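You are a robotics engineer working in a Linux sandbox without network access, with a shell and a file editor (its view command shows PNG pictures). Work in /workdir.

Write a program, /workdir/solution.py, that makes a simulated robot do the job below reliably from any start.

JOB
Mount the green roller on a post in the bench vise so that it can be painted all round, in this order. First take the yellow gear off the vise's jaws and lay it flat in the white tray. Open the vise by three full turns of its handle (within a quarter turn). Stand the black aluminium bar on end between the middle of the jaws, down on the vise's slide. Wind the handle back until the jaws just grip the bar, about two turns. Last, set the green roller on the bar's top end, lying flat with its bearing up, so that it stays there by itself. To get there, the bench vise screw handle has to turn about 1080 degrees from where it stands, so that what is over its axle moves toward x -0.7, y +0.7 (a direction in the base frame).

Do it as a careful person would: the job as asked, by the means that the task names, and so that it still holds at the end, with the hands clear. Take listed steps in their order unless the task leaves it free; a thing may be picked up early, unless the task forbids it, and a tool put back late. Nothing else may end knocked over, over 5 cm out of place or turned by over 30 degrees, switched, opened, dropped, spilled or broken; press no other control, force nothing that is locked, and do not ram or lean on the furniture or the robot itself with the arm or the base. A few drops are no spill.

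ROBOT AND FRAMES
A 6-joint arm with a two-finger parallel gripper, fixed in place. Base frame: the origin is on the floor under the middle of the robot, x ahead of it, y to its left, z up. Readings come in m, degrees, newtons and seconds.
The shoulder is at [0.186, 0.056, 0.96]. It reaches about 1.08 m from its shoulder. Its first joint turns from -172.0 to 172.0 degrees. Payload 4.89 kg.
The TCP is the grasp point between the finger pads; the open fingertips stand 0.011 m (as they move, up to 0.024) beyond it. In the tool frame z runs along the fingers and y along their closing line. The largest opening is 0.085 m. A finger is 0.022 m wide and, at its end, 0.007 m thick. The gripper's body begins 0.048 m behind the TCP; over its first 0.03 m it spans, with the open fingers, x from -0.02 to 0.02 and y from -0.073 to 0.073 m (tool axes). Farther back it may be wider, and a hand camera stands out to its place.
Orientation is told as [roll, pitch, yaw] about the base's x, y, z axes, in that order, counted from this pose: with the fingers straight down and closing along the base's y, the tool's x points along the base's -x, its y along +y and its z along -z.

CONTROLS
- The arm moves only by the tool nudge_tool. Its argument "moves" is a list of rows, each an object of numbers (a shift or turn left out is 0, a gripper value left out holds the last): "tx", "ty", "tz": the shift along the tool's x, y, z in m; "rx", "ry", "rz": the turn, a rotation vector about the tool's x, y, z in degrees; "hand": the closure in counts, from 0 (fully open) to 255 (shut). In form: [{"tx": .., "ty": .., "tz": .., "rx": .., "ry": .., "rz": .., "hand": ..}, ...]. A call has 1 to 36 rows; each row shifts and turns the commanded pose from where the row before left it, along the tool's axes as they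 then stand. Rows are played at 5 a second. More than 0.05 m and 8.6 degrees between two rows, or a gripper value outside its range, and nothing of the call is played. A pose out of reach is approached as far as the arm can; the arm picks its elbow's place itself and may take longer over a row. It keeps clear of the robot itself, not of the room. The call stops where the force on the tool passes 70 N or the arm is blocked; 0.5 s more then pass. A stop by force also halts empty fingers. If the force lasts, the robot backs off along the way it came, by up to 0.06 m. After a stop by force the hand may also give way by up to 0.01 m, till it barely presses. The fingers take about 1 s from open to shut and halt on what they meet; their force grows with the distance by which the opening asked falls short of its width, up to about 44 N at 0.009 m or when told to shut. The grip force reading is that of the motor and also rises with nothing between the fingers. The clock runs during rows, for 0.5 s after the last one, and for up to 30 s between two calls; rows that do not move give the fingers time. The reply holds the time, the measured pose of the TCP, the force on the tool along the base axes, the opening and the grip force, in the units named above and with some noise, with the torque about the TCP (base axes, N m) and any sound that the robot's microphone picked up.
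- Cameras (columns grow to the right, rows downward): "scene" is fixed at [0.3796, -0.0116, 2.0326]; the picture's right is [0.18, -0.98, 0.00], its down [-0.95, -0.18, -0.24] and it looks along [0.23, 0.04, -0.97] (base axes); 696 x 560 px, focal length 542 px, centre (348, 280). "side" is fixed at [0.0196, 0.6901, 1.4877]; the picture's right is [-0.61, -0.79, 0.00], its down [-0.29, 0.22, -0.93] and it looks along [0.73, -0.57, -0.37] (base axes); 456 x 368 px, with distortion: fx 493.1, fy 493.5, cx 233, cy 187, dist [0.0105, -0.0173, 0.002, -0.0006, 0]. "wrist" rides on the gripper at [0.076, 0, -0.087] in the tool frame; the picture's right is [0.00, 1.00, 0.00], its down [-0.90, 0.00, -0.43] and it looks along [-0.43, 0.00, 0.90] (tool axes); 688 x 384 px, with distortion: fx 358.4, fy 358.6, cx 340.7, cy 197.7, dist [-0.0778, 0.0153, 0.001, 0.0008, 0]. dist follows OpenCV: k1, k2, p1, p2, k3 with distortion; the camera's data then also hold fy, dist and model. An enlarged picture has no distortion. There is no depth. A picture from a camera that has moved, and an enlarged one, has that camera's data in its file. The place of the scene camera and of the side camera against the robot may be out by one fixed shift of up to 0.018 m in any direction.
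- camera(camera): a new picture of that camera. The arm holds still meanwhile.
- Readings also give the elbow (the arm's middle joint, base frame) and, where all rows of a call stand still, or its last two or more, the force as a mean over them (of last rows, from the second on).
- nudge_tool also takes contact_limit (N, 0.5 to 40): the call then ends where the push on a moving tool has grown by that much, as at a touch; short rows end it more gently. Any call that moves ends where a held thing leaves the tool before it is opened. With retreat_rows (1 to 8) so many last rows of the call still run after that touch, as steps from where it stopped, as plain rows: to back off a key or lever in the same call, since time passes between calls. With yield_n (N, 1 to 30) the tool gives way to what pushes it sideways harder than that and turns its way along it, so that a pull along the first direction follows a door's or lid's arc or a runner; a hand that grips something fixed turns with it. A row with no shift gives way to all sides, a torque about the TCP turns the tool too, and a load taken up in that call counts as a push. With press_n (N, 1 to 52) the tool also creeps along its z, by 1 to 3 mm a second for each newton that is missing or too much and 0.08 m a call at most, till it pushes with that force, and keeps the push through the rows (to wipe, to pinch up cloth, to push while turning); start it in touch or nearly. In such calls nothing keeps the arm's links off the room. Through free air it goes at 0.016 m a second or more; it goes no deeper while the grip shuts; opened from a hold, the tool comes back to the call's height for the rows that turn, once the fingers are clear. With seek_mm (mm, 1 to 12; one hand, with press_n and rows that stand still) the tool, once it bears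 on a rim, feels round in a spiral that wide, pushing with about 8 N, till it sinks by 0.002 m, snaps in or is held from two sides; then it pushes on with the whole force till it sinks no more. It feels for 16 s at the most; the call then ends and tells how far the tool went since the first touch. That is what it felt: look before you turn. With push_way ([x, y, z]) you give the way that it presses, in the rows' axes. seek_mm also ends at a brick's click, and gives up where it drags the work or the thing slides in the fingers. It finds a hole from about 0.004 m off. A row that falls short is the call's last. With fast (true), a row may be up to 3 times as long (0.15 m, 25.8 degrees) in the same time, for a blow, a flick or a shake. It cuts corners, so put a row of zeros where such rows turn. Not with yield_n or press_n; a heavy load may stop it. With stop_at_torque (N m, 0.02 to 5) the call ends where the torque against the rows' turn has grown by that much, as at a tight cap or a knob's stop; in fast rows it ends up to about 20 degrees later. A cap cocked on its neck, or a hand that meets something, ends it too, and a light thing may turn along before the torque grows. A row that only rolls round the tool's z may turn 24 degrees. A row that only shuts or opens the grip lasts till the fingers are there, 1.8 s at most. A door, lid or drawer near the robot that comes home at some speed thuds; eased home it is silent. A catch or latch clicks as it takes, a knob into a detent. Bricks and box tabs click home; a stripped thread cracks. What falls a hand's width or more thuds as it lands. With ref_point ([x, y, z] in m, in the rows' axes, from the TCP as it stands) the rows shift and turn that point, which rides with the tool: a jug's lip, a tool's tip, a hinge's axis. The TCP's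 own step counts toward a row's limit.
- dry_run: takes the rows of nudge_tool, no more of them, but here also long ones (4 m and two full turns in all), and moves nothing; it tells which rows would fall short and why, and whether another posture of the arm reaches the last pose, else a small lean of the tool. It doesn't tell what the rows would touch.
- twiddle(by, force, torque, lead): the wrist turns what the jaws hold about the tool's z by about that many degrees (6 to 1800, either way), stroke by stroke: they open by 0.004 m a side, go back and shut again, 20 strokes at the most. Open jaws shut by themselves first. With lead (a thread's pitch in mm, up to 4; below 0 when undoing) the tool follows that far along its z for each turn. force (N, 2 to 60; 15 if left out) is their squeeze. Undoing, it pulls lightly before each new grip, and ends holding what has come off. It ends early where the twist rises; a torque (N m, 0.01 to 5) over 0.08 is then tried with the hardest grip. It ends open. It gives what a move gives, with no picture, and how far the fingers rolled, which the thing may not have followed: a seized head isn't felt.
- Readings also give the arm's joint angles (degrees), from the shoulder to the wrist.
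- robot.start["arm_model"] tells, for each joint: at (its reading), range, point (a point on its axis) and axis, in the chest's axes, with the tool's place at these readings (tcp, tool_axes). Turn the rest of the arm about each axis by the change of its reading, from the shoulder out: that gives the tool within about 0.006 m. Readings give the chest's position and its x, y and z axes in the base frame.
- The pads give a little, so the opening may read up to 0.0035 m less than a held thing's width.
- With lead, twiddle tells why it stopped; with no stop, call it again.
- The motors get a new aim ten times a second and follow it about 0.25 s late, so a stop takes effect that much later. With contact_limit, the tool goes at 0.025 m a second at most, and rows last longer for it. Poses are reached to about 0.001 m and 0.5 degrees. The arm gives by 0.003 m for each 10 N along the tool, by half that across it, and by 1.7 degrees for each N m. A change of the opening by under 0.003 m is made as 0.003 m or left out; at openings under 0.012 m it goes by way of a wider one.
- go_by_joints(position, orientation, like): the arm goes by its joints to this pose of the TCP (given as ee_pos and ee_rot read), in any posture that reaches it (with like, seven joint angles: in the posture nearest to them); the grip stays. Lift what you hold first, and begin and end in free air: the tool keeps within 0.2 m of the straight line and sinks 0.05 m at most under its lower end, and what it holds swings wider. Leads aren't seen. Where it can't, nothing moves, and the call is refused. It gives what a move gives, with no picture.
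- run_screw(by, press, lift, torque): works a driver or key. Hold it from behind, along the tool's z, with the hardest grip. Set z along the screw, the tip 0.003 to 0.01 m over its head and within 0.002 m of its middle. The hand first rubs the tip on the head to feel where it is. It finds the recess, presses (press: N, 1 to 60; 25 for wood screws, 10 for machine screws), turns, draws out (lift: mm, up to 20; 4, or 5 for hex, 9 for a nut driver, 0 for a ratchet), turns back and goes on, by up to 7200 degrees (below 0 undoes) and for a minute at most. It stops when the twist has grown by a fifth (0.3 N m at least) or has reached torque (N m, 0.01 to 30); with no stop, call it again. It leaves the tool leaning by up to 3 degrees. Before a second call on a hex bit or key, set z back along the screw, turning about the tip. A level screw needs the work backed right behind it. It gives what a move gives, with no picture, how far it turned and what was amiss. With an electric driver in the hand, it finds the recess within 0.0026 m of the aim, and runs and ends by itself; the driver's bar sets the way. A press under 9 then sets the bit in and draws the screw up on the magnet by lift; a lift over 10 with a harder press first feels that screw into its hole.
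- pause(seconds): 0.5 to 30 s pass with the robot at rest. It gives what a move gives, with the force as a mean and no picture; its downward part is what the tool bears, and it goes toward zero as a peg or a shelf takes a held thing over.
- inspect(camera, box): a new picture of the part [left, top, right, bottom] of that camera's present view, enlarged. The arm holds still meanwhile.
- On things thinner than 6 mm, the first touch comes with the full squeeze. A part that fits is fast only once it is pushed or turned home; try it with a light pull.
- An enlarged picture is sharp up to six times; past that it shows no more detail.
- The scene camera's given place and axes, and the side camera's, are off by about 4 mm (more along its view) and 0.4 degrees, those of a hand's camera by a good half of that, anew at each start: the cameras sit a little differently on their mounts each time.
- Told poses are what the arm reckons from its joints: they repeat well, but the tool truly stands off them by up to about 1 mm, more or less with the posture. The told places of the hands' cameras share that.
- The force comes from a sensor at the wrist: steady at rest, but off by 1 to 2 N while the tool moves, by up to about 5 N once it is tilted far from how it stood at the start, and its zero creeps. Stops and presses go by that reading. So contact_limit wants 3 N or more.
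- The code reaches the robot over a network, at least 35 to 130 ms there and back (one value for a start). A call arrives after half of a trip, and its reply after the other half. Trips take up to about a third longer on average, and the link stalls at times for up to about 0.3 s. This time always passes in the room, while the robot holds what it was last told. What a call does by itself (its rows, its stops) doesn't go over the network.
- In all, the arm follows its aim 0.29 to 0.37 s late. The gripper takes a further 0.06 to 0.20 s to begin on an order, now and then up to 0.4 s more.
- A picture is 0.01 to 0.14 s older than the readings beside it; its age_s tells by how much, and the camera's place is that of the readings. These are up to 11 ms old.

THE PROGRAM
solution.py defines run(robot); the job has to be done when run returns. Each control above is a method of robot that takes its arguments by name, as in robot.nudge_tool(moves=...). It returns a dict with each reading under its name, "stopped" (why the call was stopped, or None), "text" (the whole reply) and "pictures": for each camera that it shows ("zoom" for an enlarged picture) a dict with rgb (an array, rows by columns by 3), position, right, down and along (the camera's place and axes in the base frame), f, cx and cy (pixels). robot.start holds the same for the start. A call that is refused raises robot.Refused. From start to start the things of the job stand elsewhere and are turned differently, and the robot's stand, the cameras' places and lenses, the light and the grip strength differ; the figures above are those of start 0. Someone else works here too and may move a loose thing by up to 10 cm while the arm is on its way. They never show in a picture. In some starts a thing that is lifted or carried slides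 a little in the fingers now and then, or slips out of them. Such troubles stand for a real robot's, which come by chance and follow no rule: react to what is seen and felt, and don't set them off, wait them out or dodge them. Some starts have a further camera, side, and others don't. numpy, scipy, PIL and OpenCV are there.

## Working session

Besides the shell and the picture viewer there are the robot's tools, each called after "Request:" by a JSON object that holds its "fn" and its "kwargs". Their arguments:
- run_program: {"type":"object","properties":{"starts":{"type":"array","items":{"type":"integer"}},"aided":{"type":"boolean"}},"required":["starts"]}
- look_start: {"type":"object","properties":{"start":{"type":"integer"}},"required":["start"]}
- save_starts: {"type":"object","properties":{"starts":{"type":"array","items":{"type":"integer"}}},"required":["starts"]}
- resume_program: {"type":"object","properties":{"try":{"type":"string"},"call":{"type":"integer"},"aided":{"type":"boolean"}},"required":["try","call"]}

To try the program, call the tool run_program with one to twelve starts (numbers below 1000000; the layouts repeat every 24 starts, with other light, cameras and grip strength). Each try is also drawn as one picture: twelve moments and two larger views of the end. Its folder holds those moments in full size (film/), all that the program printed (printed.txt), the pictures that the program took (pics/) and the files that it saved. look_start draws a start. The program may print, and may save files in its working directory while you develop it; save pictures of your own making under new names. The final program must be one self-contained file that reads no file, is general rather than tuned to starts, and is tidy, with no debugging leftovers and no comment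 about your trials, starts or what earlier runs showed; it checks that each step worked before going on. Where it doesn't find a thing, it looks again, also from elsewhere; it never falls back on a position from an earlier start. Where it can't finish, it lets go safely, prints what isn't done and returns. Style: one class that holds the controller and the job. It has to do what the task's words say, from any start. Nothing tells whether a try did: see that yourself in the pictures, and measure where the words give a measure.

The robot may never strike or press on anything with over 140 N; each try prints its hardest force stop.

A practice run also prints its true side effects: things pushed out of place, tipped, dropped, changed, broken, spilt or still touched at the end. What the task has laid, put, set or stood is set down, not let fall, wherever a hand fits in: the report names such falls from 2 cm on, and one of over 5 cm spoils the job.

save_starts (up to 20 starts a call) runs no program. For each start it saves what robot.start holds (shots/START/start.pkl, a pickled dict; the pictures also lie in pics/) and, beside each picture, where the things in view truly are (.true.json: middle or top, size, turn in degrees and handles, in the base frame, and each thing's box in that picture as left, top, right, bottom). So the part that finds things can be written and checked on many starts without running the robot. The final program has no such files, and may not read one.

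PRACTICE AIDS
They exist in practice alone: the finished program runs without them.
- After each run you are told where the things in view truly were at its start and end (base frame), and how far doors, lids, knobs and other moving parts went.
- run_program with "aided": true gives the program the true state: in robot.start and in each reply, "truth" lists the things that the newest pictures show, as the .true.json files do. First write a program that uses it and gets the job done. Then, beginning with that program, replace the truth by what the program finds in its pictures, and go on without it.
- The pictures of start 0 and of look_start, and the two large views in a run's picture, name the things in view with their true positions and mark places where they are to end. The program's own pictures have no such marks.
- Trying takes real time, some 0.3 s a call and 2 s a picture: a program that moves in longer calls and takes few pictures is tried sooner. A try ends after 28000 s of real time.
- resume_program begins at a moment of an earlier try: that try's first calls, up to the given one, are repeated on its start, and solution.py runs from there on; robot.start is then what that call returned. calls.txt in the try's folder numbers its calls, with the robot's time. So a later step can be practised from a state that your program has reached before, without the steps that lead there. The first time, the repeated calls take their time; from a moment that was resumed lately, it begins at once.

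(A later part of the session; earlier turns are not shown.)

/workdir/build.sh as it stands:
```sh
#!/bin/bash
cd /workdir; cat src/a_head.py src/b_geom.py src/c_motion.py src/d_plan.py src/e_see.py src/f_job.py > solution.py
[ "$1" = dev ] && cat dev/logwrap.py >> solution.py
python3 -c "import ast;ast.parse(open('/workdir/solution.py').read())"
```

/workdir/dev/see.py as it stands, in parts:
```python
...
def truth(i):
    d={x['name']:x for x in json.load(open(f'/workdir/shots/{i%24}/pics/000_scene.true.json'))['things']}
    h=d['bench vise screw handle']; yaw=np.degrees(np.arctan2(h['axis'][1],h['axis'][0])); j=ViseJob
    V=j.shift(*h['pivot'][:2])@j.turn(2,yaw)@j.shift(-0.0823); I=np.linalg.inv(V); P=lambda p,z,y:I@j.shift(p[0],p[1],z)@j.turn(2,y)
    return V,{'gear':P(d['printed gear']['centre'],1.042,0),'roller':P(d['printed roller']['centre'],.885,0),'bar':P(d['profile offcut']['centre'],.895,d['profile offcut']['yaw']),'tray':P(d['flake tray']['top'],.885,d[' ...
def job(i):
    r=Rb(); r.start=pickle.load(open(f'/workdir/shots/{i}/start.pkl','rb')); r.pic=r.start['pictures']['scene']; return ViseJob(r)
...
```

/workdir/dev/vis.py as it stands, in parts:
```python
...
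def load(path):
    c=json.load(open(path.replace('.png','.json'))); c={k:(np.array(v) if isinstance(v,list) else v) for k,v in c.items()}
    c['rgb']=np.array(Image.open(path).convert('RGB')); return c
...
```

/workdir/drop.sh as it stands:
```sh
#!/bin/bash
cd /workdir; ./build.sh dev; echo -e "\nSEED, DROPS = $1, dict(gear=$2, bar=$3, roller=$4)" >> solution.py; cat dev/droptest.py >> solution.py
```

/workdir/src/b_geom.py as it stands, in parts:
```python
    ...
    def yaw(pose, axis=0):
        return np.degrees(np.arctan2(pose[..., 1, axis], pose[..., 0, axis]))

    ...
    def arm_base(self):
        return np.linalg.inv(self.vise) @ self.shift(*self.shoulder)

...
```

Request:
{"fn": "run_program", "kwargs": {"starts": [0,2,6,17], "aided": true}}

```text
start 0: the program ran to its end; ended at 144 s after 61 calls; force stops 0; side effects: none; picture: runs/020_start0/film.png
truly, at the start (base frame, m): printed gear middle [0.615, -0.092, 1.051], turned -135.0 degrees; flake tray top [1.05, 0.336, 0.889], turned -45.0 degrees; bench vise screw handle middle [0.553, -0.147, 0.927], turned to 360.0 degrees (shut -1080.0, open 5400.0); profile offcut middle [0.867, 0.181, 0.895], turned -162.0 degrees; bench vise jaws top [0.61, -0.091, 0.977], turned -135.0 degrees; printed roller middle [0.962, 0.255, 0.893], turned -135.0 degrees
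truly, at the end (base frame, m): printed gear middle [1.05, 0.336, 0.898], turned -53.0 degrees; flake tray top [1.05, 0.336, 0.889], turned -45.0 degrees; bench vise screw handle middle [0.553, -0.147, 0.927], turned to 360.0 degrees (shut -1080.0, open 5400.0); profile offcut middle [0.867, 0.181, 0.895], turned -162.0 degrees; bench vise jaws top [0.61, -0.091, 0.977], turned -135.0 degrees; printed roller middle [0.962, 0.255, 0.893], turned -135.0 degrees; flake tray middle [1.05, 0.336, 0.905], turned -45.0 degrees; second printed roller bearing middle [0.962, 0.255, 0.904], slid to 0.0 (shut 0.0, open 0.006); cube printer power switch middle [1.177, 0.28, 0.936], turned to -12.0 degrees (shut -12.0, open 12.0); cube printer print button middle [1.228, 0.35, 0.933], slid to -0.0 (shut 0.0, open 0.003); cube printer home button middle [1.247, 0.369, 0.933], slid to -0.0 (shut 0.0, open 0.003); cube printer right levelling wheel middle [1.23, 0.233, 0.961], turned to 180.0 degrees (shut 0.0, open 270.0); cube printer unload button middle [1.266, 0.389, 0.933], slid to -0.0 (shut 0.0, open 0.003); cube printer load button middle [1.285, 0.408, 0.933], slid to -0.0 (shut 0.0, open 0.003); cube printer heat button middle [1.304, 0.427, 0.933], slid to -0.0 (shut 0.0, open 0.003); cube printer left levelling wheel middle [1.344, 0.346, 0.961], turned to 90.0 degrees (shut 0.0, open 270.0)
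truly, parts that move: bench vise screw handle turns from -1080 (shut) to 5400 (open) degrees: 360 at the start, 360 to 360 on the way, 360 at the end; bench vise jaw slides from -12 (shut) to 60 (open) mm: 4 at the start, 4 to 4 on the way, 4 at the end; green-trim printer print button slides from 0 (shut) to 3 (open) mm: -0 at the start, -0 to -0 on the way, -0 at the end; green-trim printer home button slides from 0 (shut) to 3 (open) mm: -0 at the start, -0 to -0 on the way, -0 at the end; green-trim printer unload button slides from 0 (shut) to 3 (open) mm: -0 at the start, -0 to -0 on the way, -0 at the end; green-trim printer print head slides from -80 (shut) to 140 (open) mm: 0 at the start, 0 to 0 on the way, 0 at the end; green-trim printer load button slides from 0 (shut) to 3 (open) mm: -0 at the start, -0 to -0 on the way, -0 at the end; green-trim printer heat button slides from 0 (shut) to 3 (open) mm: -0 at the start, -0 to -0 on the way, -0 at the end
The roller is mounted on the bar.

start 2: the program ran to its end; ended at 341 s after 153 calls; force stops 0; side effects: gear was dropped, not set down; gear doesn't lie flat; printed gear was let fall 7 cm into its place; picture: runs/020_start2/film.png
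truly, at the start (base frame, m): printed gear middle [0.65, 0.02, 1.051], turned -90.0 degrees; flake tray top [0.648, 0.714, 0.889], turned 148.0 degrees; bench vise screw handle middle [0.645, -0.064, 0.927], turned to 360.0 degrees (shut -1080.0, open 5400.0); profile offcut middle [0.648, 0.325, 0.895], turned 77.0 degrees; bench vise jaws top [0.645, 0.017, 0.977], turned -90.0 degrees; printed roller middle [0.65, 0.51, 0.893], turned -90.0 degrees
truly, at the end (base frame, m): printed gear middle [0.699, 0.274, 0.91], turned 24.0 degrees; flake tray top [0.648, 0.714, 0.889], turned 148.0 degrees; bench vise screw handle middle [0.645, -0.064, 0.927], turned to 360.0 degrees (shut -1080.0, open 5400.0); profile offcut middle [0.647, 0.325, 0.895], turned 76.0 degrees; printed roller middle [0.65, 0.511, 0.893], turned -90.0 degrees; test cube middle [0.825, 0.265, 0.973], turned -80.0 degrees; green-trim printer print head middle [0.884, 0.295, 1.103], slid to 0.0 (shut -0.08, open 0.14); green-trim printer bed middle [0.855, 0.265, 0.954], slid to -0.0 (shut -0.02, open 0.12); second printed roller bearing middle [0.65, 0.511, 0.904], slid to 0.0 (shut 0.0, open 0.006); green-trim printer gantry middle [0.906, 0.315, 1.1], slid to -0.0 (shut -0.09, open 0.095); green-trim printer feed tube middle [0.843, 0.393, 1.244]; bench vise jaw middle [0.645, 0.044, 0.965], slid to 0.004 (shut -0.012, open 0.06); green-trim printer head cable middle [0.979, 0.344, 1.102]; green-trim printer heat button middle [0.917, 0.279, 1.296], slid to -0.0 (shut 0.0, open 0.003); green-trim printer load button middle [0.917, 0.252, 1.296], slid to -0.0 (shut 0.0, open 0.003); green-trim printer unload button middle [0.917, 0.225, 1.296], slid to -0.0 (shut 0.0, open 0.003)
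truly, parts that move: bench vise screw handle turns from -1080 (shut) to 5400 (open) degrees: 360 at the start, 360 to 360 on the way, 360 at the end; bench vise jaw slides from -12 (shut) to 60 (open) mm: 4 at the start, 4 to 4 on the way, 4 at the end; green-trim printer print button slides from 0 (shut) to 3 (open) mm: -0 at the start, -0 to -0 on the way, -0 at the end; green-trim printer home button slides from 0 (shut) to 3 (open) mm: -0 at the start, -0 to -0 on the way, -0 at the end; green-trim printer unload button slides from 0 (shut) to 3 (open) mm: -0 at the start, -0 to -0 on the way, -0 at the end; green-trim printer print head slides from -80 (shut) to 140 (open) mm: 0 at the start, 0 to 0 on the way, 0 at the end; green-trim printer load button slides from 0 (shut) to 3 (open) mm: -0 at the start, -0 to -0 on the way, -0 at the end; green-trim printer heat button slides from 0 (shut) to 3 (open) mm: -0 at the start, -0 to -0 on the way, -0 at the end
The roller is mounted on the bar.

start 6: the program ran to its end; ended at 274 s after 130 calls; force stops 0; side effects: none; picture: runs/020_start6/film.png
truly, at the start (base frame, m): printed gear middle [0.545, -0.375, 1.051], turned -135.0 degrees; flake tray top [1.005, 0.089, 0.889], turned 119.0 degrees; bench vise screw handle middle [0.482, -0.43, 0.927], turned to 360.0 degrees (shut -1080.0, open 5400.0); profile offcut middle [0.799, -0.082, 0.895], turned -120.0 degrees; bench vise jaws top [0.539, -0.373, 0.977], turned -135.0 degrees; printed roller middle [0.891, -0.028, 0.893], turned -135.0 degrees
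truly, at the end (base frame, m): printed gear middle [0.833, -0.117, 0.894], turned 118.0 degrees; flake tray top [1.005, 0.089, 0.889], turned 119.0 degrees; bench vise screw handle middle [0.482, -0.43, 0.927], turned to 360.0 degrees (shut -1080.0, open 5400.0); profile offcut middle [0.798, -0.081, 0.895], turned -120.0 degrees; bench vise jaws top [0.539, -0.373, 0.977], turned -135.0 degrees; printed roller middle [0.891, -0.027, 0.893], turned -135.0 degrees; second printed roller bearing middle [0.891, -0.027, 0.904], slid to 0.0 (shut 0.0, open 0.006); flake tray middle [1.005, 0.089, 0.905], turned 119.0 degrees; cube printer power switch middle [1.106, -0.003, 0.936], turned to -12.0 degrees (shut -12.0, open 12.0); green-trim printer feed tube middle [0.945, -0.247, 1.244]; test cube middle [0.842, -0.325, 0.973], turned -125.0 degrees; green-trim printer print head middle [0.904, -0.346, 1.103], slid to 0.0 (shut -0.08, open 0.14); green-trim printer gantry middle [0.934, -0.346, 1.1], slid to -0.0 (shut -0.09, open 0.095); cube printer right levelling wheel middle [1.16, -0.049, 0.961], turned to 180.0 degrees (shut 0.0, open 270.0); green-trim printer bed middle [0.863, -0.346, 0.954], slid to -0.0 (shut -0.02, open 0.12); cube printer print button middle [1.157, 0.068, 0.933], slid to -0.0 (shut 0.0, open 0.003)
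truly, parts that move: bench vise screw handle turns from -1080 (shut) to 5400 (open) degrees: 360 at the start, 360 to 360 on the way, 360 at the end; bench vise jaw slides from -12 (shut) to 60 (open) mm: 4 at the start, 4 to 4 on the way, 4 at the end; green-trim printer print button slides from 0 (shut) to 3 (open) mm: -0 at the start, -0 to -0 on the way, -0 at the end; green-trim printer home button slides from 0 (shut) to 3 (open) mm: -0 at the start, -0 to -0 on the way, -0 at the end; green-trim printer unload button slides from 0 (shut) to 3 (open) mm: -0 at the start, -0 to -0 on the way, -0 at the end; green-trim printer print head slides from -80 (shut) to 140 (open) mm: 0 at the start, 0 to 0 on the way, 0 at the end; green-trim printer load button slides from 0 (shut) to 3 (open) mm: -0 at the start, -0 to -0 on the way, -0 at the end; green-trim printer heat button slides from 0 (shut) to 3 (open) mm: -0 at the start, -0 to -0 on the way, -0 at the end
The roller is mounted on the bar.

start 17: the program ran to its end; ended at 229 s after 103 calls; force stops 0; side effects: none; picture: runs/020_start17/film.png
truly, at the start (base frame, m): printed gear middle [0.22, -0.75, 1.051], turned -180.0 degrees; flake tray top [0.83, -0.755, 0.889], turned -90.0 degrees; bench vise screw handle middle [0.137, -0.745, 0.927], turned to 360.0 degrees (shut -1080.0, open 5400.0); profile offcut middle [0.461, -0.72, 0.895], turned -6.0 degrees; printed roller middle [0.71, -0.75, 0.893], turned -180.0 degrees
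truly, at the end (base frame, m): printed gear middle [0.593, -0.734, 0.894], turned -33.0 degrees; flake tray top [0.83, -0.755, 0.889], turned -90.0 degrees; bench vise screw handle middle [0.137, -0.745, 0.927], turned to 360.0 degrees (shut -1080.0, open 5400.0); profile offcut middle [0.461, -0.72, 0.895], turned -6.0 degrees; bench vise jaws top [0.217, -0.745, 0.977], turned -180.0 degrees; printed roller middle [0.71, -0.75, 0.893], turned -180.0 degrees; second printed roller bearing middle [0.71, -0.75, 0.904], slid to 0.0 (shut 0.0, open 0.006); green-trim printer feed tube middle [0.593, -0.943, 1.244]; test cube middle [0.465, -0.925, 0.973], turned -170.0 degrees; flake tray middle [0.83, -0.755, 0.905], turned -90.0 degrees; green-trim printer print head middle [0.495, -0.984, 1.103], slid to 0.0 (shut -0.08, open 0.14); green-trim printer gantry middle [0.516, -1.006, 1.1], slid to -0.0 (shut -0.09, open 0.095); green-trim printer bed middle [0.465, -0.955, 0.954], slid to -0.0 (shut -0.02, open 0.12); cube printer power switch middle [0.88, -0.885, 0.936], turned to -12.0 degrees (shut -12.0, open 12.0); green-trim printer heat button middle [0.479, -1.017, 1.296], slid to -0.0 (shut 0.0, open 0.003); bench vise jaw middle [0.244, -0.745, 0.965], slid to 0.004 (shut -0.012, open 0.06)
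truly, parts that move: bench vise screw handle turns from -1080 (shut) to 5400 (open) degrees: 360 at the start, 360 to 360 on the way, 360 at the end; bench vise jaw slides from -12 (shut) to 60 (open) mm: 4 at the start, 4 to 4 on the way, 4 at the end; green-trim printer print button slides from 0 (shut) to 3 (open) mm: -0 at the start, -0 to -0 on the way, -0 at the end; green-trim printer home button slides from 0 (shut) to 3 (open) mm: -0 at the start, -0 to -0 on the way, -0 at the end; green-trim printer unload button slides from 0 (shut) to 3 (open) mm: -0 at the start, -0 to -0 on the way, -0 at the end; green-trim printer print head slides from -80 (shut) to 140 (open) mm: 0 at the start, 0 to 0 on the way, 0 at the end; green-trim printer load button slides from 0 (shut) to 3 (open) mm: -0 at the start, -0 to -0 on the way, -0 at the end; green-trim printer heat button slides from 0 (shut) to 3 (open) mm: -0 at the start, -0 to -0 on the way, -0 at the end
The roller is mounted on the bar.
```

```bash
cd /workdir && for s in 0 2 6 17; do echo "== $s"; cat runs/020_start$s/drops.txt; done; tail -40 runs/020_start6/log.txt | cut -c1-200
```

```text
== 0
taken 
DROP gear row 17/32 true [-324   12  894]t0 seen [-323   11  885] t0 @58s lie [-325   13  896] t8  vs [-324   12  894]t0 lie [-325   13  894] t0  vs [-324   12  894]t0 taken clear_jaws OK 
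== 2
taken 
DROP gear row 18/36 true [-343    2  914]t0 seen [-342   -2  885] t0 @85s lie [-342    2  915] t6  vs [-343    2  914]t0 taken 
DROP gear row 5/27 true [-284   30  904]t27 seen [-281   26  885] t0 @131s lie [-284   29  906] t23  vs [-284   30  904]t27 taken 
DROP gear row 9/27 true [-390    1  903]t23 seen [-387    0  885] t0 @172s lie [-389    0  904] t21  vs [-390    1  903]t23 lie [-389    1  894] t0  vs [-390    2  894]t0 taken 
DROP gear row 3/27 true unseen seen [-249   27  885] t0 @250s lie [-250   27  894] t0 HUBDOWN vs unseen taken 
DROP gear row 13/27 true [-436    2  894]t180 seen [-435    0  885] t0 @302s lie [-437    1  894] t0 HUBDOWN vs [-436    2  894]t180 taken 
DROP gear row 3/27 FAIL the gear does not stay in its place 
== 6
taken 
DROP gear row 14/35 true [-262    1  894]t0 seen [-259   -1  885] t0 @60s lie [-260   -1  894] t0  vs [-262    1  894]t0 taken 
DROP gear row 4/25 true [-279    1  894]t180 seen [-278    0  885] t0 @107s lie [-279    0  894] t0 HUBDOWN vs [-279    1  894]t180 taken 
DROP gear row 3/20 true unseen seen [-342   36  885] t0 @148s lie [-344   36  894] t0 HUBDOWN vs unseen taken 
DROP gear row 6/17 true [-449   17  896]t164 seen [-448   16  885] t0 @189s lie [-448   15  897] t12 HUBDOWN vs [-449   17  896]t164 taken 
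DROP gear row 10/25 true [-377    8  897]t157 seen [-376    8  885] t0 @234s lie [-377    7  899] t20 HUBDOWN vs [-377    8  897]t157 taken 
DROP gear row 11/25 FAIL the gear does not stay in its place 
== 17
taken 
DROP gear row 17/33 true [-320    2  894]t0 seen [-321    0  885] t0 @54s lie [-320    2  894] t0  vs [-320    2  894]t0 taken 
DROP gear row 10/22 true [-381    2  894]t0 seen [-382    1  885] t0 @103s lie [-381    2  894] t0  vs [-381    2  894]t0 lie [-322   33  894] t0  vs [-323   32  894]t0 taken 
DROP gear row 3/23 true [-292   28  894]t180 seen [-291   24  885] t0 @177s lie [-291   28  894] t0 HUBDOWN vs [-292   28  894]t180 taken-aside FAIL the arm cannot bring the gear from where it lies to its place 
 #79 [176] take gear -> (arr(18, 4, 4), P[-649.2   -5.3  920.4] y97 t20.0, True) grip [-8.3  0.  30.4] load P[-343.2   35.7  884.7] y-105 t0.1 gap 0.0504 33.1N (4.7s)
   #82 STOP the held thing left the tool (on purpose) [-1.2 -0.8 -0.2] 0.06
   #84 [185] has_lost_load -> True  (0.0s)
 #84 [185] deliver -> False  (0.0s)
     #87 [187] look_at [-0.5233  0.0133  0.885 ] gear -> wrist tool P[-531.3  -16.   994.2] y75 t24.9 (0.1s)
     #87 [187] search gear -> (P[-447.    15.8  885. ] y0 t0.0, 0.9294)  (0.1s)
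     #89 [189] look_at [-0.447   0.0158  0.885 ] gear -> wrist tool P[-462.   -10.2  994. ] y60 t25.2 (0.1s)
     #89 [189] search gear -> (P[-447.8   16.3  885. ] y0 t0.0, 0.9481)  (0.1s)
   #89 [189] find gear -> P[-447.8   16.3  885. ] y0 t0.0  (0.4s)
   #91 [191] look_at [-0.4478  0.0163  0.885 ] gear 0 range(0, 61, 15) -> wrist tool P[-438.5   32.9  997.4] y60 t0.5 (0.1s)
   #93 [198] look_at [-0.4478  0.0163  0.885 ] gear 0 range(120, 181, 15) -> wrist tool P[-466.3   16.4  995.3] y-180 t0.1 (0.1s)
   #95 [200] look_at [-0.4478  0.0163  0.885 ] gear 0 range(240, 301, 15) -> wrist tool P[-470.4  -22.6 1050.4] y-120 t0.2 (0.1s)
   #95 [200] search roller -> (P[-488.5   -0.2  885. ] y0 t0.0, 0.758)  (0.1s)
   #95 [200] search bar -> (P[-384.1  -26.4  895. ] y15 t0.0, 0.8388)  (1.2s)
   #95 [200] plan_transfer gear -> (P[-446.4   15.3  920.2] y44 t16.5, arr(13, 4, 4), P[-650.    -6.4  920.7] y82 t28.0, True)  (1.0s)
     #98 [213] refine gear P[-449.6   14.5  888.5] y0 t12.1 -> (P[-447.9   14.5  888.2] y0 t12.1, 0.8653)  (0.0s)
   #98 [213] has_moved gear -> False  (0.1s)
 #100 [217] take gear -> (arr(13, 4, 4), P[-650.    -6.4  920.7] y82 t28.0, True) grip [-11.6   0.   29.7] load P[-449.8   14.8  888.8] y-134 t12.5 gap 0.0516 33.2N (6.0s)
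   #102 [221] plan_release -> (arr(26, 4, 4), P[-650.    -6.4  920.7] y83 t28.0)  (0.1s)
   #104 STOP the held thing left the tool (on purpose) [-1.1 -1.1 -0.1] 0.0604
   #106 [230] has_lost_load -> True  (0.0s)
 #106 [230] deliver -> False  (0.1s)
     #109 [232] look_at [-0.4503  0.0024  0.885 ] gear -> wrist tool P[-458.5  -26.2  993.6] y75 t25.1 (0.1s)
     #109 [232] search gear -> (P[-375.3    7.6  885. ] y0 t0.0, 0.8812)  (0.1s)
     #111 [234] look_at [-0.3753  0.0076  0.885 ] gear -> wrist tool P[-382.6  -20.3 1053.8] y75 t25.0 (0.1s)
     #111 [234] search gear -> (P[-376.     7.8  885. ] y0 t0.0, 0.9381)  (0.1s)
   #111 [234] find gear -> P[-376.     7.8  885. ] y0 t0.0  (0.4s)
   #113 [236] look_at [-0.376   0.0078  0.885 ] gear 0 range(0, 61, 15) -> wrist tool P[-353.8   46.1 1050.7] y60 t0.3 (0.0s)
   #115 [244] look_at [-0.376   0.0078  0.885 ] gear 0 range(120, 181, 15) -> wrist tool P[-395.4    8.4  995.2] y180 t0.2 (0.0s)
   #117 [246] look_at [-0.376   0.0078  0.885 ] gear 0 range(240, 301, 15) -> wrist tool P[-398.2  -30.8 1051. ] y-120 t0.1 (0.0s)
   #117 [246] search roller -> (P[-488.3   -0.1  885. ] y0 t0.0, 0)  (0.1s)
   #117 [246] search bar -> (P[-383.7  -26.5  895. ] y15 t0.0, 0.7303)  (0.8s)
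   #117 [246] plan_transfer gear -> (P[-377.4   11.8  921. ] y-75 t1.4, arr(16, 4, 4), P[-648.2   -5.   920.4] y-60 t20.0, True)  (0.7s)
     #120 [253] refine gear P[-375.9    3.8  890.6] y1 t19.6 -> (P[-375.5    2.7  891. ] y1 t19.6, 0.9555)  (0.0s)
   #120 [253] has_moved gear -> False  (0.1s)
 #122 [257] take gear -> (arr(16, 4, 4), P[-648.2   -5.   920.4] y-60 t20.0, True) grip [ 8.3  0.  30.4] load P[-375.8    3.9  890.8] y106 t19.5 gap 0.0508 32.9N (4.1s)
   #124 [260] plan_release -> (arr(26, 4, 4), P[-648.2   -5.   920.4] y-60 t20.0)  (0.1s)
   #126 STOP the held thing left the tool (on purpose) [-2.  -1.   0.2] 0.0607
   #128 [269] has_lost_load -> True  (0.0s)
 #128 [269] deliver -> False  (0.1s)
```

```bash
cd /workdir && tail -32 runs/020_start17/log.txt | cut -c1-200; sed -n 15,45p runs/020_start0/log.txt | cut -c1-200
```

```text
     #61 [134] look_at [-0.3248  0.0326  0.885 ] gear -> wrist tool P[-332.1    4.5 1054.1] y75 t24.8 (0.1s)
     #61 [134] search gear -> (P[-323.4   33.2  885. ] y0 t0.0, 0.9559)  (0.1s)
   #61 [134] find gear -> P[-323.4   33.2  885. ] y0 t0.0  (0.4s)
   #63 [138] look_at [-0.3234  0.0332  0.885 ] gear 0 range(0, 61, 15) -> wrist tool P[-224.1   33.4 1026.3] y0 t19.7 (0.1s)
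   #65 [144] look_at [-0.3234  0.0332  0.885 ] gear 0 range(120, 181, 15) -> wrist tool P[-309.9   29.6 1055.3] y165 t20.0 (0.1s)
   #67 [148] look_at [-0.3234  0.0332  0.885 ] gear 0 range(240, 301, 15) -> wrist tool P[-287.2  -29.9 1039.9] y-60 t10.1 (0.1s)
   #67 [148] search bar -> (P[-236.4  -21.6  895. ] y-5 t0.0, 0.5468)  (0.7s)
   #67 [148] plan_transfer gear -> (P[-314.4   25.   917.5] y135 t51.0, arr(17, 4, 4), P[-597.5    2.8  921.5] y150 t51.0, True)  (0.3s)
     #70 [158] refine gear P[-322.1   32.7  885. ] y0 t0.0 -> (P[-322.5   30.7  885. ] y0 t0.0, 0.8836)  (0.0s)
   #70 [158] has_moved gear -> False  (0.1s)
 #72 [162] take gear -> (arr(17, 4, 4), P[-597.5    2.8  921.5] y150 t51.0, True) grip [-18.5  -0.   28.9] load P[-321.6   32.9  885.3] y-45 t0.3 gap 0.0177 22.8N (7.1s)
   #74 [166] plan_release -> (arr(24, 4, 4), P[-597.5    2.8  921.5] y150 t51.0)  (0.0s)
   #76 STOP the held thing left the tool (on purpose) [ 1.8  0.3 -0.9] 0.0265
   #78 [173] has_lost_load -> True  (0.0s)
 #78 [173] deliver -> False  (0.1s)
     #81 [177] look_at [-0.3254  0.0054  0.885 ] gear -> wrist tool P[-300.    -9.  1054.1] y150 t24.9 (0.1s)
     #81 [177] search gear -> (P[-291.    24.1  885. ] y0 t0.0, 0.6919)  (0.1s)
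   #81 [177] find gear -> P[-291.    24.1  885. ] y0 t0.0  (0.2s)
   #83 [183] look_at [-0.291   0.0241  0.885 ] gear 0 range(0, 61, 15) -> wrist tool P[-218.3   24.  1039.5] y0 t10.1 (0.1s)
   #85 [190] look_at [-0.291   0.0241  0.885 ] gear 0 range(120, 181, 15) -> wrist tool P[-289.7   24.4  998.7] y165 t10.0 (0.1s)
   #87 [194] look_at [-0.291   0.0241  0.885 ] gear 0 range(240, 301, 15) -> wrist tool P[-268.6  -15.  1050.8] y-60 t0.4 (0.1s)
   #87 [194] search bar -> (P[-236.8  -21.7  895. ] y-6 t0.0, 0.6809)  (0.9s)
   #87 [194] plan_transfer gear -> (P[-290.9   26.6  915.4] y75 t10.0, arr(7, 4, 4), P[-370.2  -11.3  915.4] y82 t10.0, False)  (1.2s)
     #90 [206] refine gear P[-290.6   27.9  885. ] y0 t0.0 -> (P[-292.6   29.1  885. ] y0 t0.0, 0.9067)  (0.0s)
   #90 [206] has_moved gear -> False  (0.0s)
 #92 [211] take gear -> (arr(7, 4, 4), P[-370.2  -11.3  915.4] y82 t10.0, False) grip [-4.   0.  30.2] load P[-290.6   27.9  885.7] y-105 t0.3 gap 0.0515 22.7N (6.1s)
     #96 STOP stopped in row 11: the force on the tool changed by as much as was ask [0.2 0.5 0.6] 0.0515
   #96 [218] lower P[-370.2  -11.3  915.4] y82 t10.0 -> True dz 0.7 (0.0s)
 #98 [221] deliver -> False  (0.0s)
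     #101 [223] look_at [-0.3698 -0.0093  0.8857] gear -> wrist tool P[-377.5  -37.8 1054.3] y75 t25.1 (0.1s)
     #101 [223] search gear -> (P[-371.1  -10.2  885. ] y0 t0.0, 0.9465)  (0.1s)
   #101 [223] find gear -> P[-371.1  -10.2  885. ] y0 t0.0  (0.2s)
   #11 [34] find gear -> P[   2.8    3.3 1042. ] y0 t0.0  (0.2s)
   #11 [34] plan_transfer gear -> (P[   9.7    3.3 1076.8] y180 t35.0, arr(33, 4, 4), P[-586.    -1.6  923.8] y172 t35.0, True)  (0.7s)
     #14 [39] refine gear P[   2.8    3.3 1042. ] y0 t0.0 -> (P[   3.5    3.1 1042. ] y0 t0.0, 0.9079)  (0.0s)
   #14 [39] has_moved gear -> False  (0.1s)
 #16 [44] take gear -> (arr(33, 4, 4), P[-586.    -1.6  923.8] y172 t35.0, True) grip [-14.3  -0.   32.5] load P[   4.3    3.6 1042.3] y-0 t0.1 gap 0.0179 43.4N (0.9s)
   #18 STOP the held thing left the tool (on purpose) [ 0.1 -1.7 -0.4] 0.0264
   #20 [54] has_lost_load -> True  (0.0s)
 #20 [54] deliver -> False  (0.0s)
     #23 [57] look_at [-0.3875 -0.0011  0.885 ] gear -> wrist tool P[-356.9   -1.8  994. ] y180 t25.0 (0.1s)
     #23 [57] search gear -> (P[-325.6   11.1  885. ] y0 t0.0, 0.9345)  (0.1s)
     #25 [58] look_at [-0.3256  0.0111  0.885 ] gear -> wrist tool P[-296.    11.8  994.4] y-180 t25.3 (0.0s)
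     #25 [58] search gear -> (P[-323.4   11.   885. ] y0 t0.0, 0.943)  (0.1s)
   #25 [58] find gear -> P[-323.4   11.   885. ] y0 t0.0  (0.3s)
   #27 [64] look_at [-0.3234  0.011   0.885 ] gear 0 range(0, 61, 15) -> wrist tool P[-278.9   10.8 1050.2] y0 t0.2 (0.0s)
   #29 [70] look_at [-0.3234  0.011   0.885 ] gear 0 range(120, 181, 15) -> wrist tool P[-342.6   11.6  995.8] y180 t0.3 (0.0s)
   #31 [73] look_at [-0.3234  0.011   0.885 ] gear 0 range(240, 301, 15) -> wrist tool P[-345.5  -27.7 1051.5] y-120 t0.2 (0.1s)
   #31 [73] search bar -> (P[-367.9  -10.7  895. ] y153 t0.0, 0.8332)  (0.8s)
   #31 [73] plan_transfer gear -> (P[-324.     8.6  922.3] y-75 t32.5, arr(17, 4, 4), P[-599.3    3.7  923.2] y-30 t41.0, True)  (0.7s)
     #34 [81] refine gear P[-324.5   11.7  887.3] y0 t8.5 -> (P[-322.8   17.4  886.6] y0 t8.5, 0.5837)  (0.0s)
   #34 [81] has_moved gear -> True  (0.1s)
     #37 [87] look_at [-0.3245  0.0117  0.8873] gear -> wrist tool P[-309.4   37.8  996. ] y-120 t24.9 (0.1s)
     #37 [87] search gear -> (P[-323.5   11.4  885. ] y0 t0.0, 0.949)  (0.1s)
   #37 [87] find gear -> P[-323.5   11.4  885. ] y0 t0.0  (0.2s)
   #39 [93] look_at [-0.3235  0.0114  0.885 ] gear 0 range(0, 61, 15) -> wrist tool P[-300.7   50.2 1050.8] y60 t0.4 (0.1s)
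   #41 [96] look_at [-0.3235  0.0114  0.885 ] gear 0 range(120, 181, 15) -> wrist tool P[-333.4   27.4  995.7] y120 t0.1 (0.0s)
   #43 [102] look_at [-0.3235  0.0114  0.885 ] gear 0 range(240, 301, 15) -> wrist tool P[-300.9  -26.6 1051.5] y-60 t0.3 (0.1s)
   #43 [102] search bar -> (P[-368.   -11.3  895. ] y153 t0.0, 0.8181)  (1.2s)
   #43 [102] plan_transfer gear -> (P[-324.7    4.4  919.2] y-90 t41.0, arr(17, 4, 4), P[-599.3    3.7  923.2] y-30 t41.0, True)  (0.5s)
 #47 [115] take gear -> (arr(17, 4, 4), P[-599.3    3.7  923.2] y-30 t41.0, True) grip [16.2  0.  31.2] load P[-324.8   12.3  885.2] y90 t0.2 gap 0.0168 43.9N (9.1s)
   #49 [119] plan_release -> (arr(20, 4, 4), P[-599.3    3.7  923.2] y-30 t41.0)  (0.7s)
     #52 [126] refine tray P[-606.5    7.8  885. ] y0 t0.0 -> (P[-607.7    9.2  885. ] y0 t0.0, 0.6882)  (0.0s)
```

```bash
cd /workdir && cat dev/see.py | head -60; cat > dev/t.py <<'E'
import sys; sys.path.insert(0,'/workdir/dev')
from see import *
import glob
for i in list(range(0,34))+[43,67]+list(range(1003,1011)):
    try: T,th=truth(i)[:2]
    except Exception as e: print(i,e); continue
    j=job(i); 
    d=json.load(open(sorted(glob.glob(f'shots/{i}/pics/*scene.true.json'))[0]))
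    d=d if isinstance(d,list) else d.get('things',d)
    t=[x for x in d if x['name']=='flake tray']
    if t: 
        c=np.array(t[0].get('centre') or t[0].get('top')); print(i,i%24,np.round(j.shoulder,3),np.round(c,3),round(np.linalg.norm((c-j.shoulder)[:2]),3))
E
python3 dev/t.py
```

```text
import pickle,json,sys,time,glob,os
src=''.join(open(f'/workdir/src/{n}.py').read() for n in ('a_head','b_geom','c_motion','d_plan','e_see','f_job'))
exec(src)
from PIL import Image
np.set_printoptions(precision=4,suppress=True,linewidth=200)
class Rb:
    def camera(s,camera): return {'pictures':{camera:s.pic}}
def truth(i):
    d={x['name']:x for x in json.load(open(f'/workdir/shots/{i%24}/pics/000_scene.true.json'))['things']}
    h=d['bench vise screw handle']; yaw=np.degrees(np.arctan2(h['axis'][1],h['axis'][0])); j=ViseJob
    V=j.shift(*h['pivot'][:2])@j.turn(2,yaw)@j.shift(-0.0823); I=np.linalg.inv(V); P=lambda p,z,y:I@j.shift(p[0],p[1],z)@j.turn(2,y)
    return V,{'gear':P(d['printed gear']['centre'],1.042,0),'roller':P(d['printed roller']['centre'],.885,0),'bar':P(d['profile offcut']['centre'],.895,d['profile offcut']['yaw']),'tray':P(d['flake tray']['top'],.885,d['flake tray']['yaw']+90)}
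def job(i):
    r=Rb(); r.start=pickle.load(open(f'/workdir/shots/{i}/start.pkl','rb')); r.pic=r.start['pictures']['scene']; return ViseJob(r)
def wrist(j,path,gap=.085):
    c=json.load(open(path.replace('.png','.json'))); c['rgb']=np.array(Image.open(path).convert('RGB')); j.robot.pic=c
    r,dn,al,p=(np.array(c[k]) for k in ('right','down','along','position'))
    z=-0.431*dn+0.902*al; z/=np.linalg.norm(z); R=np.c_[np.cross(r,z),r,z]
    j.reading=dict(j.reading,ee_pos=p-R@j.CAMERA_AT,ee_rot=Rotation.from_matrix(R@np.diag([-1,1,-1])).as_euler('xyz',degrees=True),finger_gap=gap)
    return j.look()
def err(j,a,b,period=360): return np.r_[1000*(a[:3,3]-b[:3,3]),j.wrap(j.yaw(a)-j.yaw(b),period)].round(1)
def draw(j,view,rows,scale=1):
    im=np.array(view['rgb']).copy(); im[np.isnan(view['maps']['vise'])]//=2
    for p in j.project(view,rows): cv2.circle(im,(int(p[0]*8),int(p[1]*8)),6,(255,0,0),-1,cv2.LINE_AA,3)
    return cv2.resize(im,None,fx=scale,fy=scale,interpolation=cv2.INTER_AREA)
SHOTS=sorted(int(os.path.basename(d)) for d in glob.glob('/workdir/shots/*'))
def calibrated(run):
    i=int(run.split('start')[1]); j=job(i); T,th=truth(i); V,q=j.spot_vise(j.look('scene')); j.vise=V
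    fs=sorted(glob.glob(run+'/pics/*_wrist.png')); vs=[wrist(j,f) for f in fs[2:5]]
    j.vise=V@j.spot_vise(vs[0])[0]; j.calibrate(vs); return j,T,th,fs,vs
0 0 [0.06 0.   0.96] [1.05  0.336 0.889] 1.046
1 1 [0.06 0.   0.96] [ 0.93  -0.605  0.889] 1.06
2 2 [ 0.06 -0.    0.96] [0.648 0.714 0.889] 0.925
3 3 [ 0.06 -0.    0.96] [0.542 0.944 0.889] 1.06
4 4 [0.06 0.   0.96] [ 0.968 -0.161  0.889] 0.922
5 5 [0.06 0.   0.96] [ 0.98  -0.505  0.889] 1.049
6 6 [0.06 0.   0.96] [1.005 0.089 0.889] 0.949
7 7 [0.06 0.   0.96] [0.6   0.874 0.889] 1.027
8 8 [0.06 0.   0.96] [0.555 0.93  0.889] 1.053
9 9 [0.06 0.   0.96] [ 1.    -0.006  0.889] 0.94
10 10 [ 0.06 -0.    0.96] [0.017 1.05  0.889] 1.051
11 11 [0.06 0.   0.96] [ 1.044 -0.008  0.889] 0.984
12 12 [0.06 0.   0.96] [ 0.88  -0.505  0.889] 0.963
13 13 [ 0.06 -0.    0.96] [1.05  0.336 0.889] 1.045
14 14 [0.06 0.   0.96] [1.05  0.265 0.889] 1.025
15 15 [ 0.06 -0.    0.96] [0.605 0.88  0.889] 1.035
16 16 [0.06 0.   0.96] [ 0.998 -0.536  0.889] 1.08
17 17 [0.06 0.   0.96] [ 0.83  -0.755  0.889] 1.078
18 18 [ 0.06 -0.    0.96] [ 0.98  -0.505  0.889] 1.049
19 19 [0.06 0.   0.96] [ 0.964 -0.796  0.889] 1.204
20 20 [0.06 0.   0.96] [ 1.048 -0.438  0.889] 1.081
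21 21 [0.06 0.   0.96] [ 0.92  -0.547  0.889] 1.019
22 22 [ 0.06 -0.    0.96] [ 1.03  -0.455  0.889] 1.071
23 23 [0.06 0.   0.96] [ 0.98  -0.505  0.889] 1.049
24 0 [ 0.06 -0.    0.96] [1.05  0.336 0.889] 1.045
25 1 [ 0.06 -0.    0.96] [ 0.93  -0.605  0.889] 1.06
26 2 [0.06 0.   0.96] [0.648 0.714 0.889] 0.925
27 3 [0.06 0.   0.96] [0.542 0.944 0.889] 1.06
28 4 [0.06 0.   0.96] [ 0.968 -0.16   0.889] 0.922
29 5 [ 0.06 -0.    0.96] [ 0.98  -0.505  0.889] 1.049
30 6 [ 0.06 -0.    0.96] [1.005 0.088 0.889] 0.949
31 7 [0.06 0.   0.96] [0.6   0.874 0.889] 1.027
32 8 [0.06 0.   0.96] [0.555 0.93  0.889] 1.054
33 9 [0.06 0.   0.96] [ 1.    -0.006  0.889] 0.94
43 19 [0.06 0.   0.96] [ 0.964 -0.796  0.889] 1.205
67 19 [0.06 0.   0.96] [ 0.964 -0.796  0.889] 1.205
1003 19 [0.06 0.   0.96] [ 0.964 -0.796  0.889] 1.205
1004 20 [0.06 0.   0.96] [ 1.048 -0.438  0.889] 1.081
1005 21 [ 0.06 -0.    0.96] [ 0.92  -0.547  0.889] 1.019
1006 22 [0.06 0.   0.96] [ 1.03  -0.455  0.889] 1.071
1007 23 [0.06 0.   0.96] [ 0.98  -0.505  0.889] 1.049
1008 0 [ 0.06 -0.    0.96] [1.05  0.336 0.889] 1.046
1009 1 [ 0.06 -0.    0.96] [ 0.93  -0.605  0.889] 1.06
1010 2 [0.06 0.   0.96] [0.648 0.714 0.889] 0.925
```

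Request:
{"fn": "look_start", "kwargs": {"start": 19}}

```text
time: 0.0
ee_pos: [0.5074, 0.0776, 1.2292]
ee_rot: [0.0, 0.1, -0.1]
contact_force: [0.0, 0.0, 0.0]
moment: [0.0, 0.0, 0.0]
finger_gap: 0.0852
finger_force: 0.1
joint angles: [-7.3, -6.4, 0.0, 83.3, 76.8, 90.1, -7.2]
elbow: [0.0141, 0.013, 1.3821]
chest position: [0.0001, 0.0, 0.9599]
chest axes: [[1.0, 0.0, 0.0], [0.0, 1.0, 0.0], [0.0, 0.0, 1.0]]
pictures: runs/021_start19/pics/000_scene.png, runs/021_start19/pics/000_wrist.png, runs/021_start19/pics/000_side.png
```

View /workdir/runs/021_start19/pics/000_scene.png

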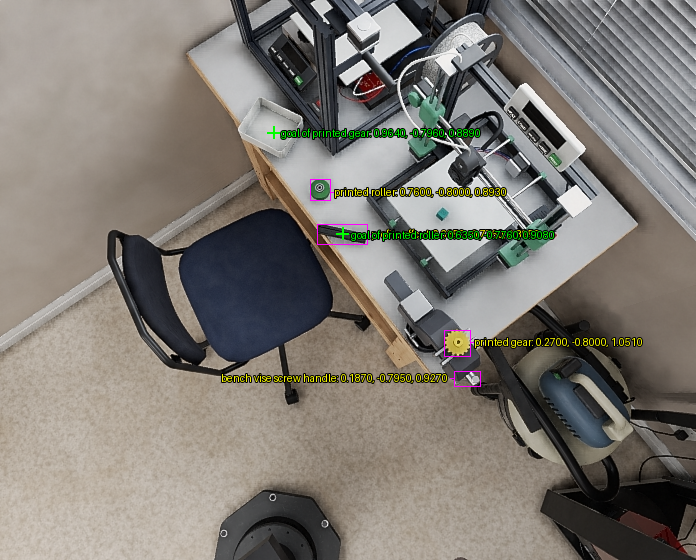

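View /workdir/runs/021_start19/pics/000_side.png

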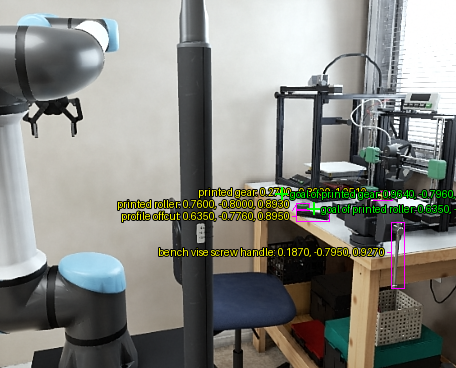

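```bash
cd /workdir && cat > dev/t.py <<'E'
import sys; sys.path.insert(0,'/workdir/dev')
from see import *
j=job(19); V,th=truth(19); j.vise=V
print('shoulder',j.arm_base[:3,3])
for k,p in th.items(): print(k,p[:3,3],j.yaw(p), np.linalg.norm((p[:3,3]-j.arm_base[:3,3])[:2]))
print(j.robot.start['arm_model'])
E
python3 dev/t.py; cat runs/018_start19/printed.txt; cut -c1-160 runs/018_start19/log.txt | tail -20
```

```text
shoulder [ 0.2132 -0.795   0.9599]
gear [0.0033 0.005  1.042 ] -180.0 0.8270779951129157
roller [-0.4867  0.005   0.885 ] -180.0 1.0629487334768315
bar [-0.3617 -0.019   0.895 ] 41.00000000000001 0.9657567033161095
tray [-0.6907  0.001   0.885 ] -155.0 1.2044298277608374
{'at': [-7.3, -6.39, 0.0, 83.25, 76.81, 90.05, -7.23], 'range': [[-170.0, 170.0], [-95.0, 112.0], [0.0, 0.0], [2.0, 164.0], [-66.0, 273.0], [-170.0, 170.0], [-175.0, 175.0]], 'point': [[0.06, 0.0, 0.0], [0.0775, 0.1369, 0.0], [0.0775, 0.1369, 0.0], [0.0139, 0.013, 0.4224], [0.3926, -0.0355, 0.5115], [0.4087, 0.0904, 0.5115], [0.5078, 0.0776, 0.4114]], 'axis': [[0.0, 0.0, 1.0], [0.1271, 0.9919, 0.0], [0.0, 0.0, 0.0], [0.1271, 0.9919, 0.0], [-0.1271, -0.9919, 0.0], [-0.9919, 0.1271, 0.0009], [-0.001, -0.0008, -1.0]], 'slides': [False, False, False, False, False, False, False], 'tcp': [0.5077, 0.0775, 0.2693], 'tool_axes': [[-1.0, 0.0013, 0.001], [0.0013, 1.0, -0.0008], [-0.001, -0.0008, -1.0]]}
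Stopped: the arm cannot bring the gear from where it lies to its place. Not done: lay the gear in the tray; open the vise by three turns; stand the bar between the jaws; wind the jaws onto the bar; set the roller on the bar.
   #13 [24] search tray -> (P[ 37.8 105.8 885. ] y158 t0.0, 0.1112)  (0.6s)
   #15 [40] look_at [-0.22   0.     0.885] tray -> wrist tool P[-191.6   -7.3 1053.5] y165 t24.6 (0.1s)
   #15 [40] search tray -> (P[-342.3   22.4  885. ] y98 t0.0, 0.176)  (0.6s)
   #16 [40] search tray -> (P[-689.4   -0.4  885. ] y26 t0.0, 0.6895)  (3.2s)
   #17 [40] look_at [-0.6894 -0.0004  0.885 ] tray -> wrist tool P[-191.6   -7.3 1053.5] y165 t24.6 (0.0s)
   #17 [40] search tray -> (P[-339.2   20.7  885. ] y103 t0.0, 0.1387)  (0.5s)
   #19 [46] look_at [-0.42   0.     0.885] tray -> wrist tool P[-373.7  -11.8  987.2] y165 t35.1 (0.1s)
   #19 [46] search tray -> (P[-548.5  -41.7  885. ] y86 t0.0, 0.2121)  (1.5s)
   #20 [46] search tray -> (P[-689.5   -0.5  885. ] y25 t0.0, 0.6837)  (2.9s)
   #21 [46] look_at [-0.6895 -0.0005  0.885 ] tray -> wrist tool P[-373.7  -11.8  987.2] y165 t35.1 (0.0s)
   #21 [46] search tray -> (P[-546.   -34.8  885. ] y82 t0.0, 0.1867)  (1.6s)
   #23 [54] look_at [-0.62   0.     0.885] tray -> wrist tool P[-546.3  -42.4  961.6] y150 t58.2 (0.1s)
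   #23 [54] search tray -> (P[-687.8   -4.6  885. ] y26 t0.0, 0.4561)  (1.9s)
   #24 [54] search tray -> (P[-689.6   -0.4  885. ] y25 t0.0, 0.6589)  (3.2s)
   #25 [54] look_at [-0.6896 -0.0004  0.885 ] tray -> wrist tool P[-546.3  -42.4  961.6] y150 t58.2 (0.0s)
   #25 [54] search tray -> (P[-686.9   -4.1  885. ] y26 t0.0, 0.5801)  (1.8s)
 #25 [54] find tray -> P[-686.9   -4.1  885. ] y26 t0.0  (27.6s)
     #27 [66] look_at [0.0027 0.0047 1.042 ] gear -> wrist tool P[  23.9  -17.1 1150.2] y135 t25.0 (0.1s)
     #27 [66] search gear -> (P[   4.     4.7 1042. ] y0 t0.0, 0.9135)  (0.1s)
   #27 [66] find gear -> P[   4.     4.7 1042. ] y0 t0.0  (0.2s)
```

```bash
cd /workdir && ./drop.sh 2 2 0 0 && cp -r src src_v020
```

```text
(no output)
```

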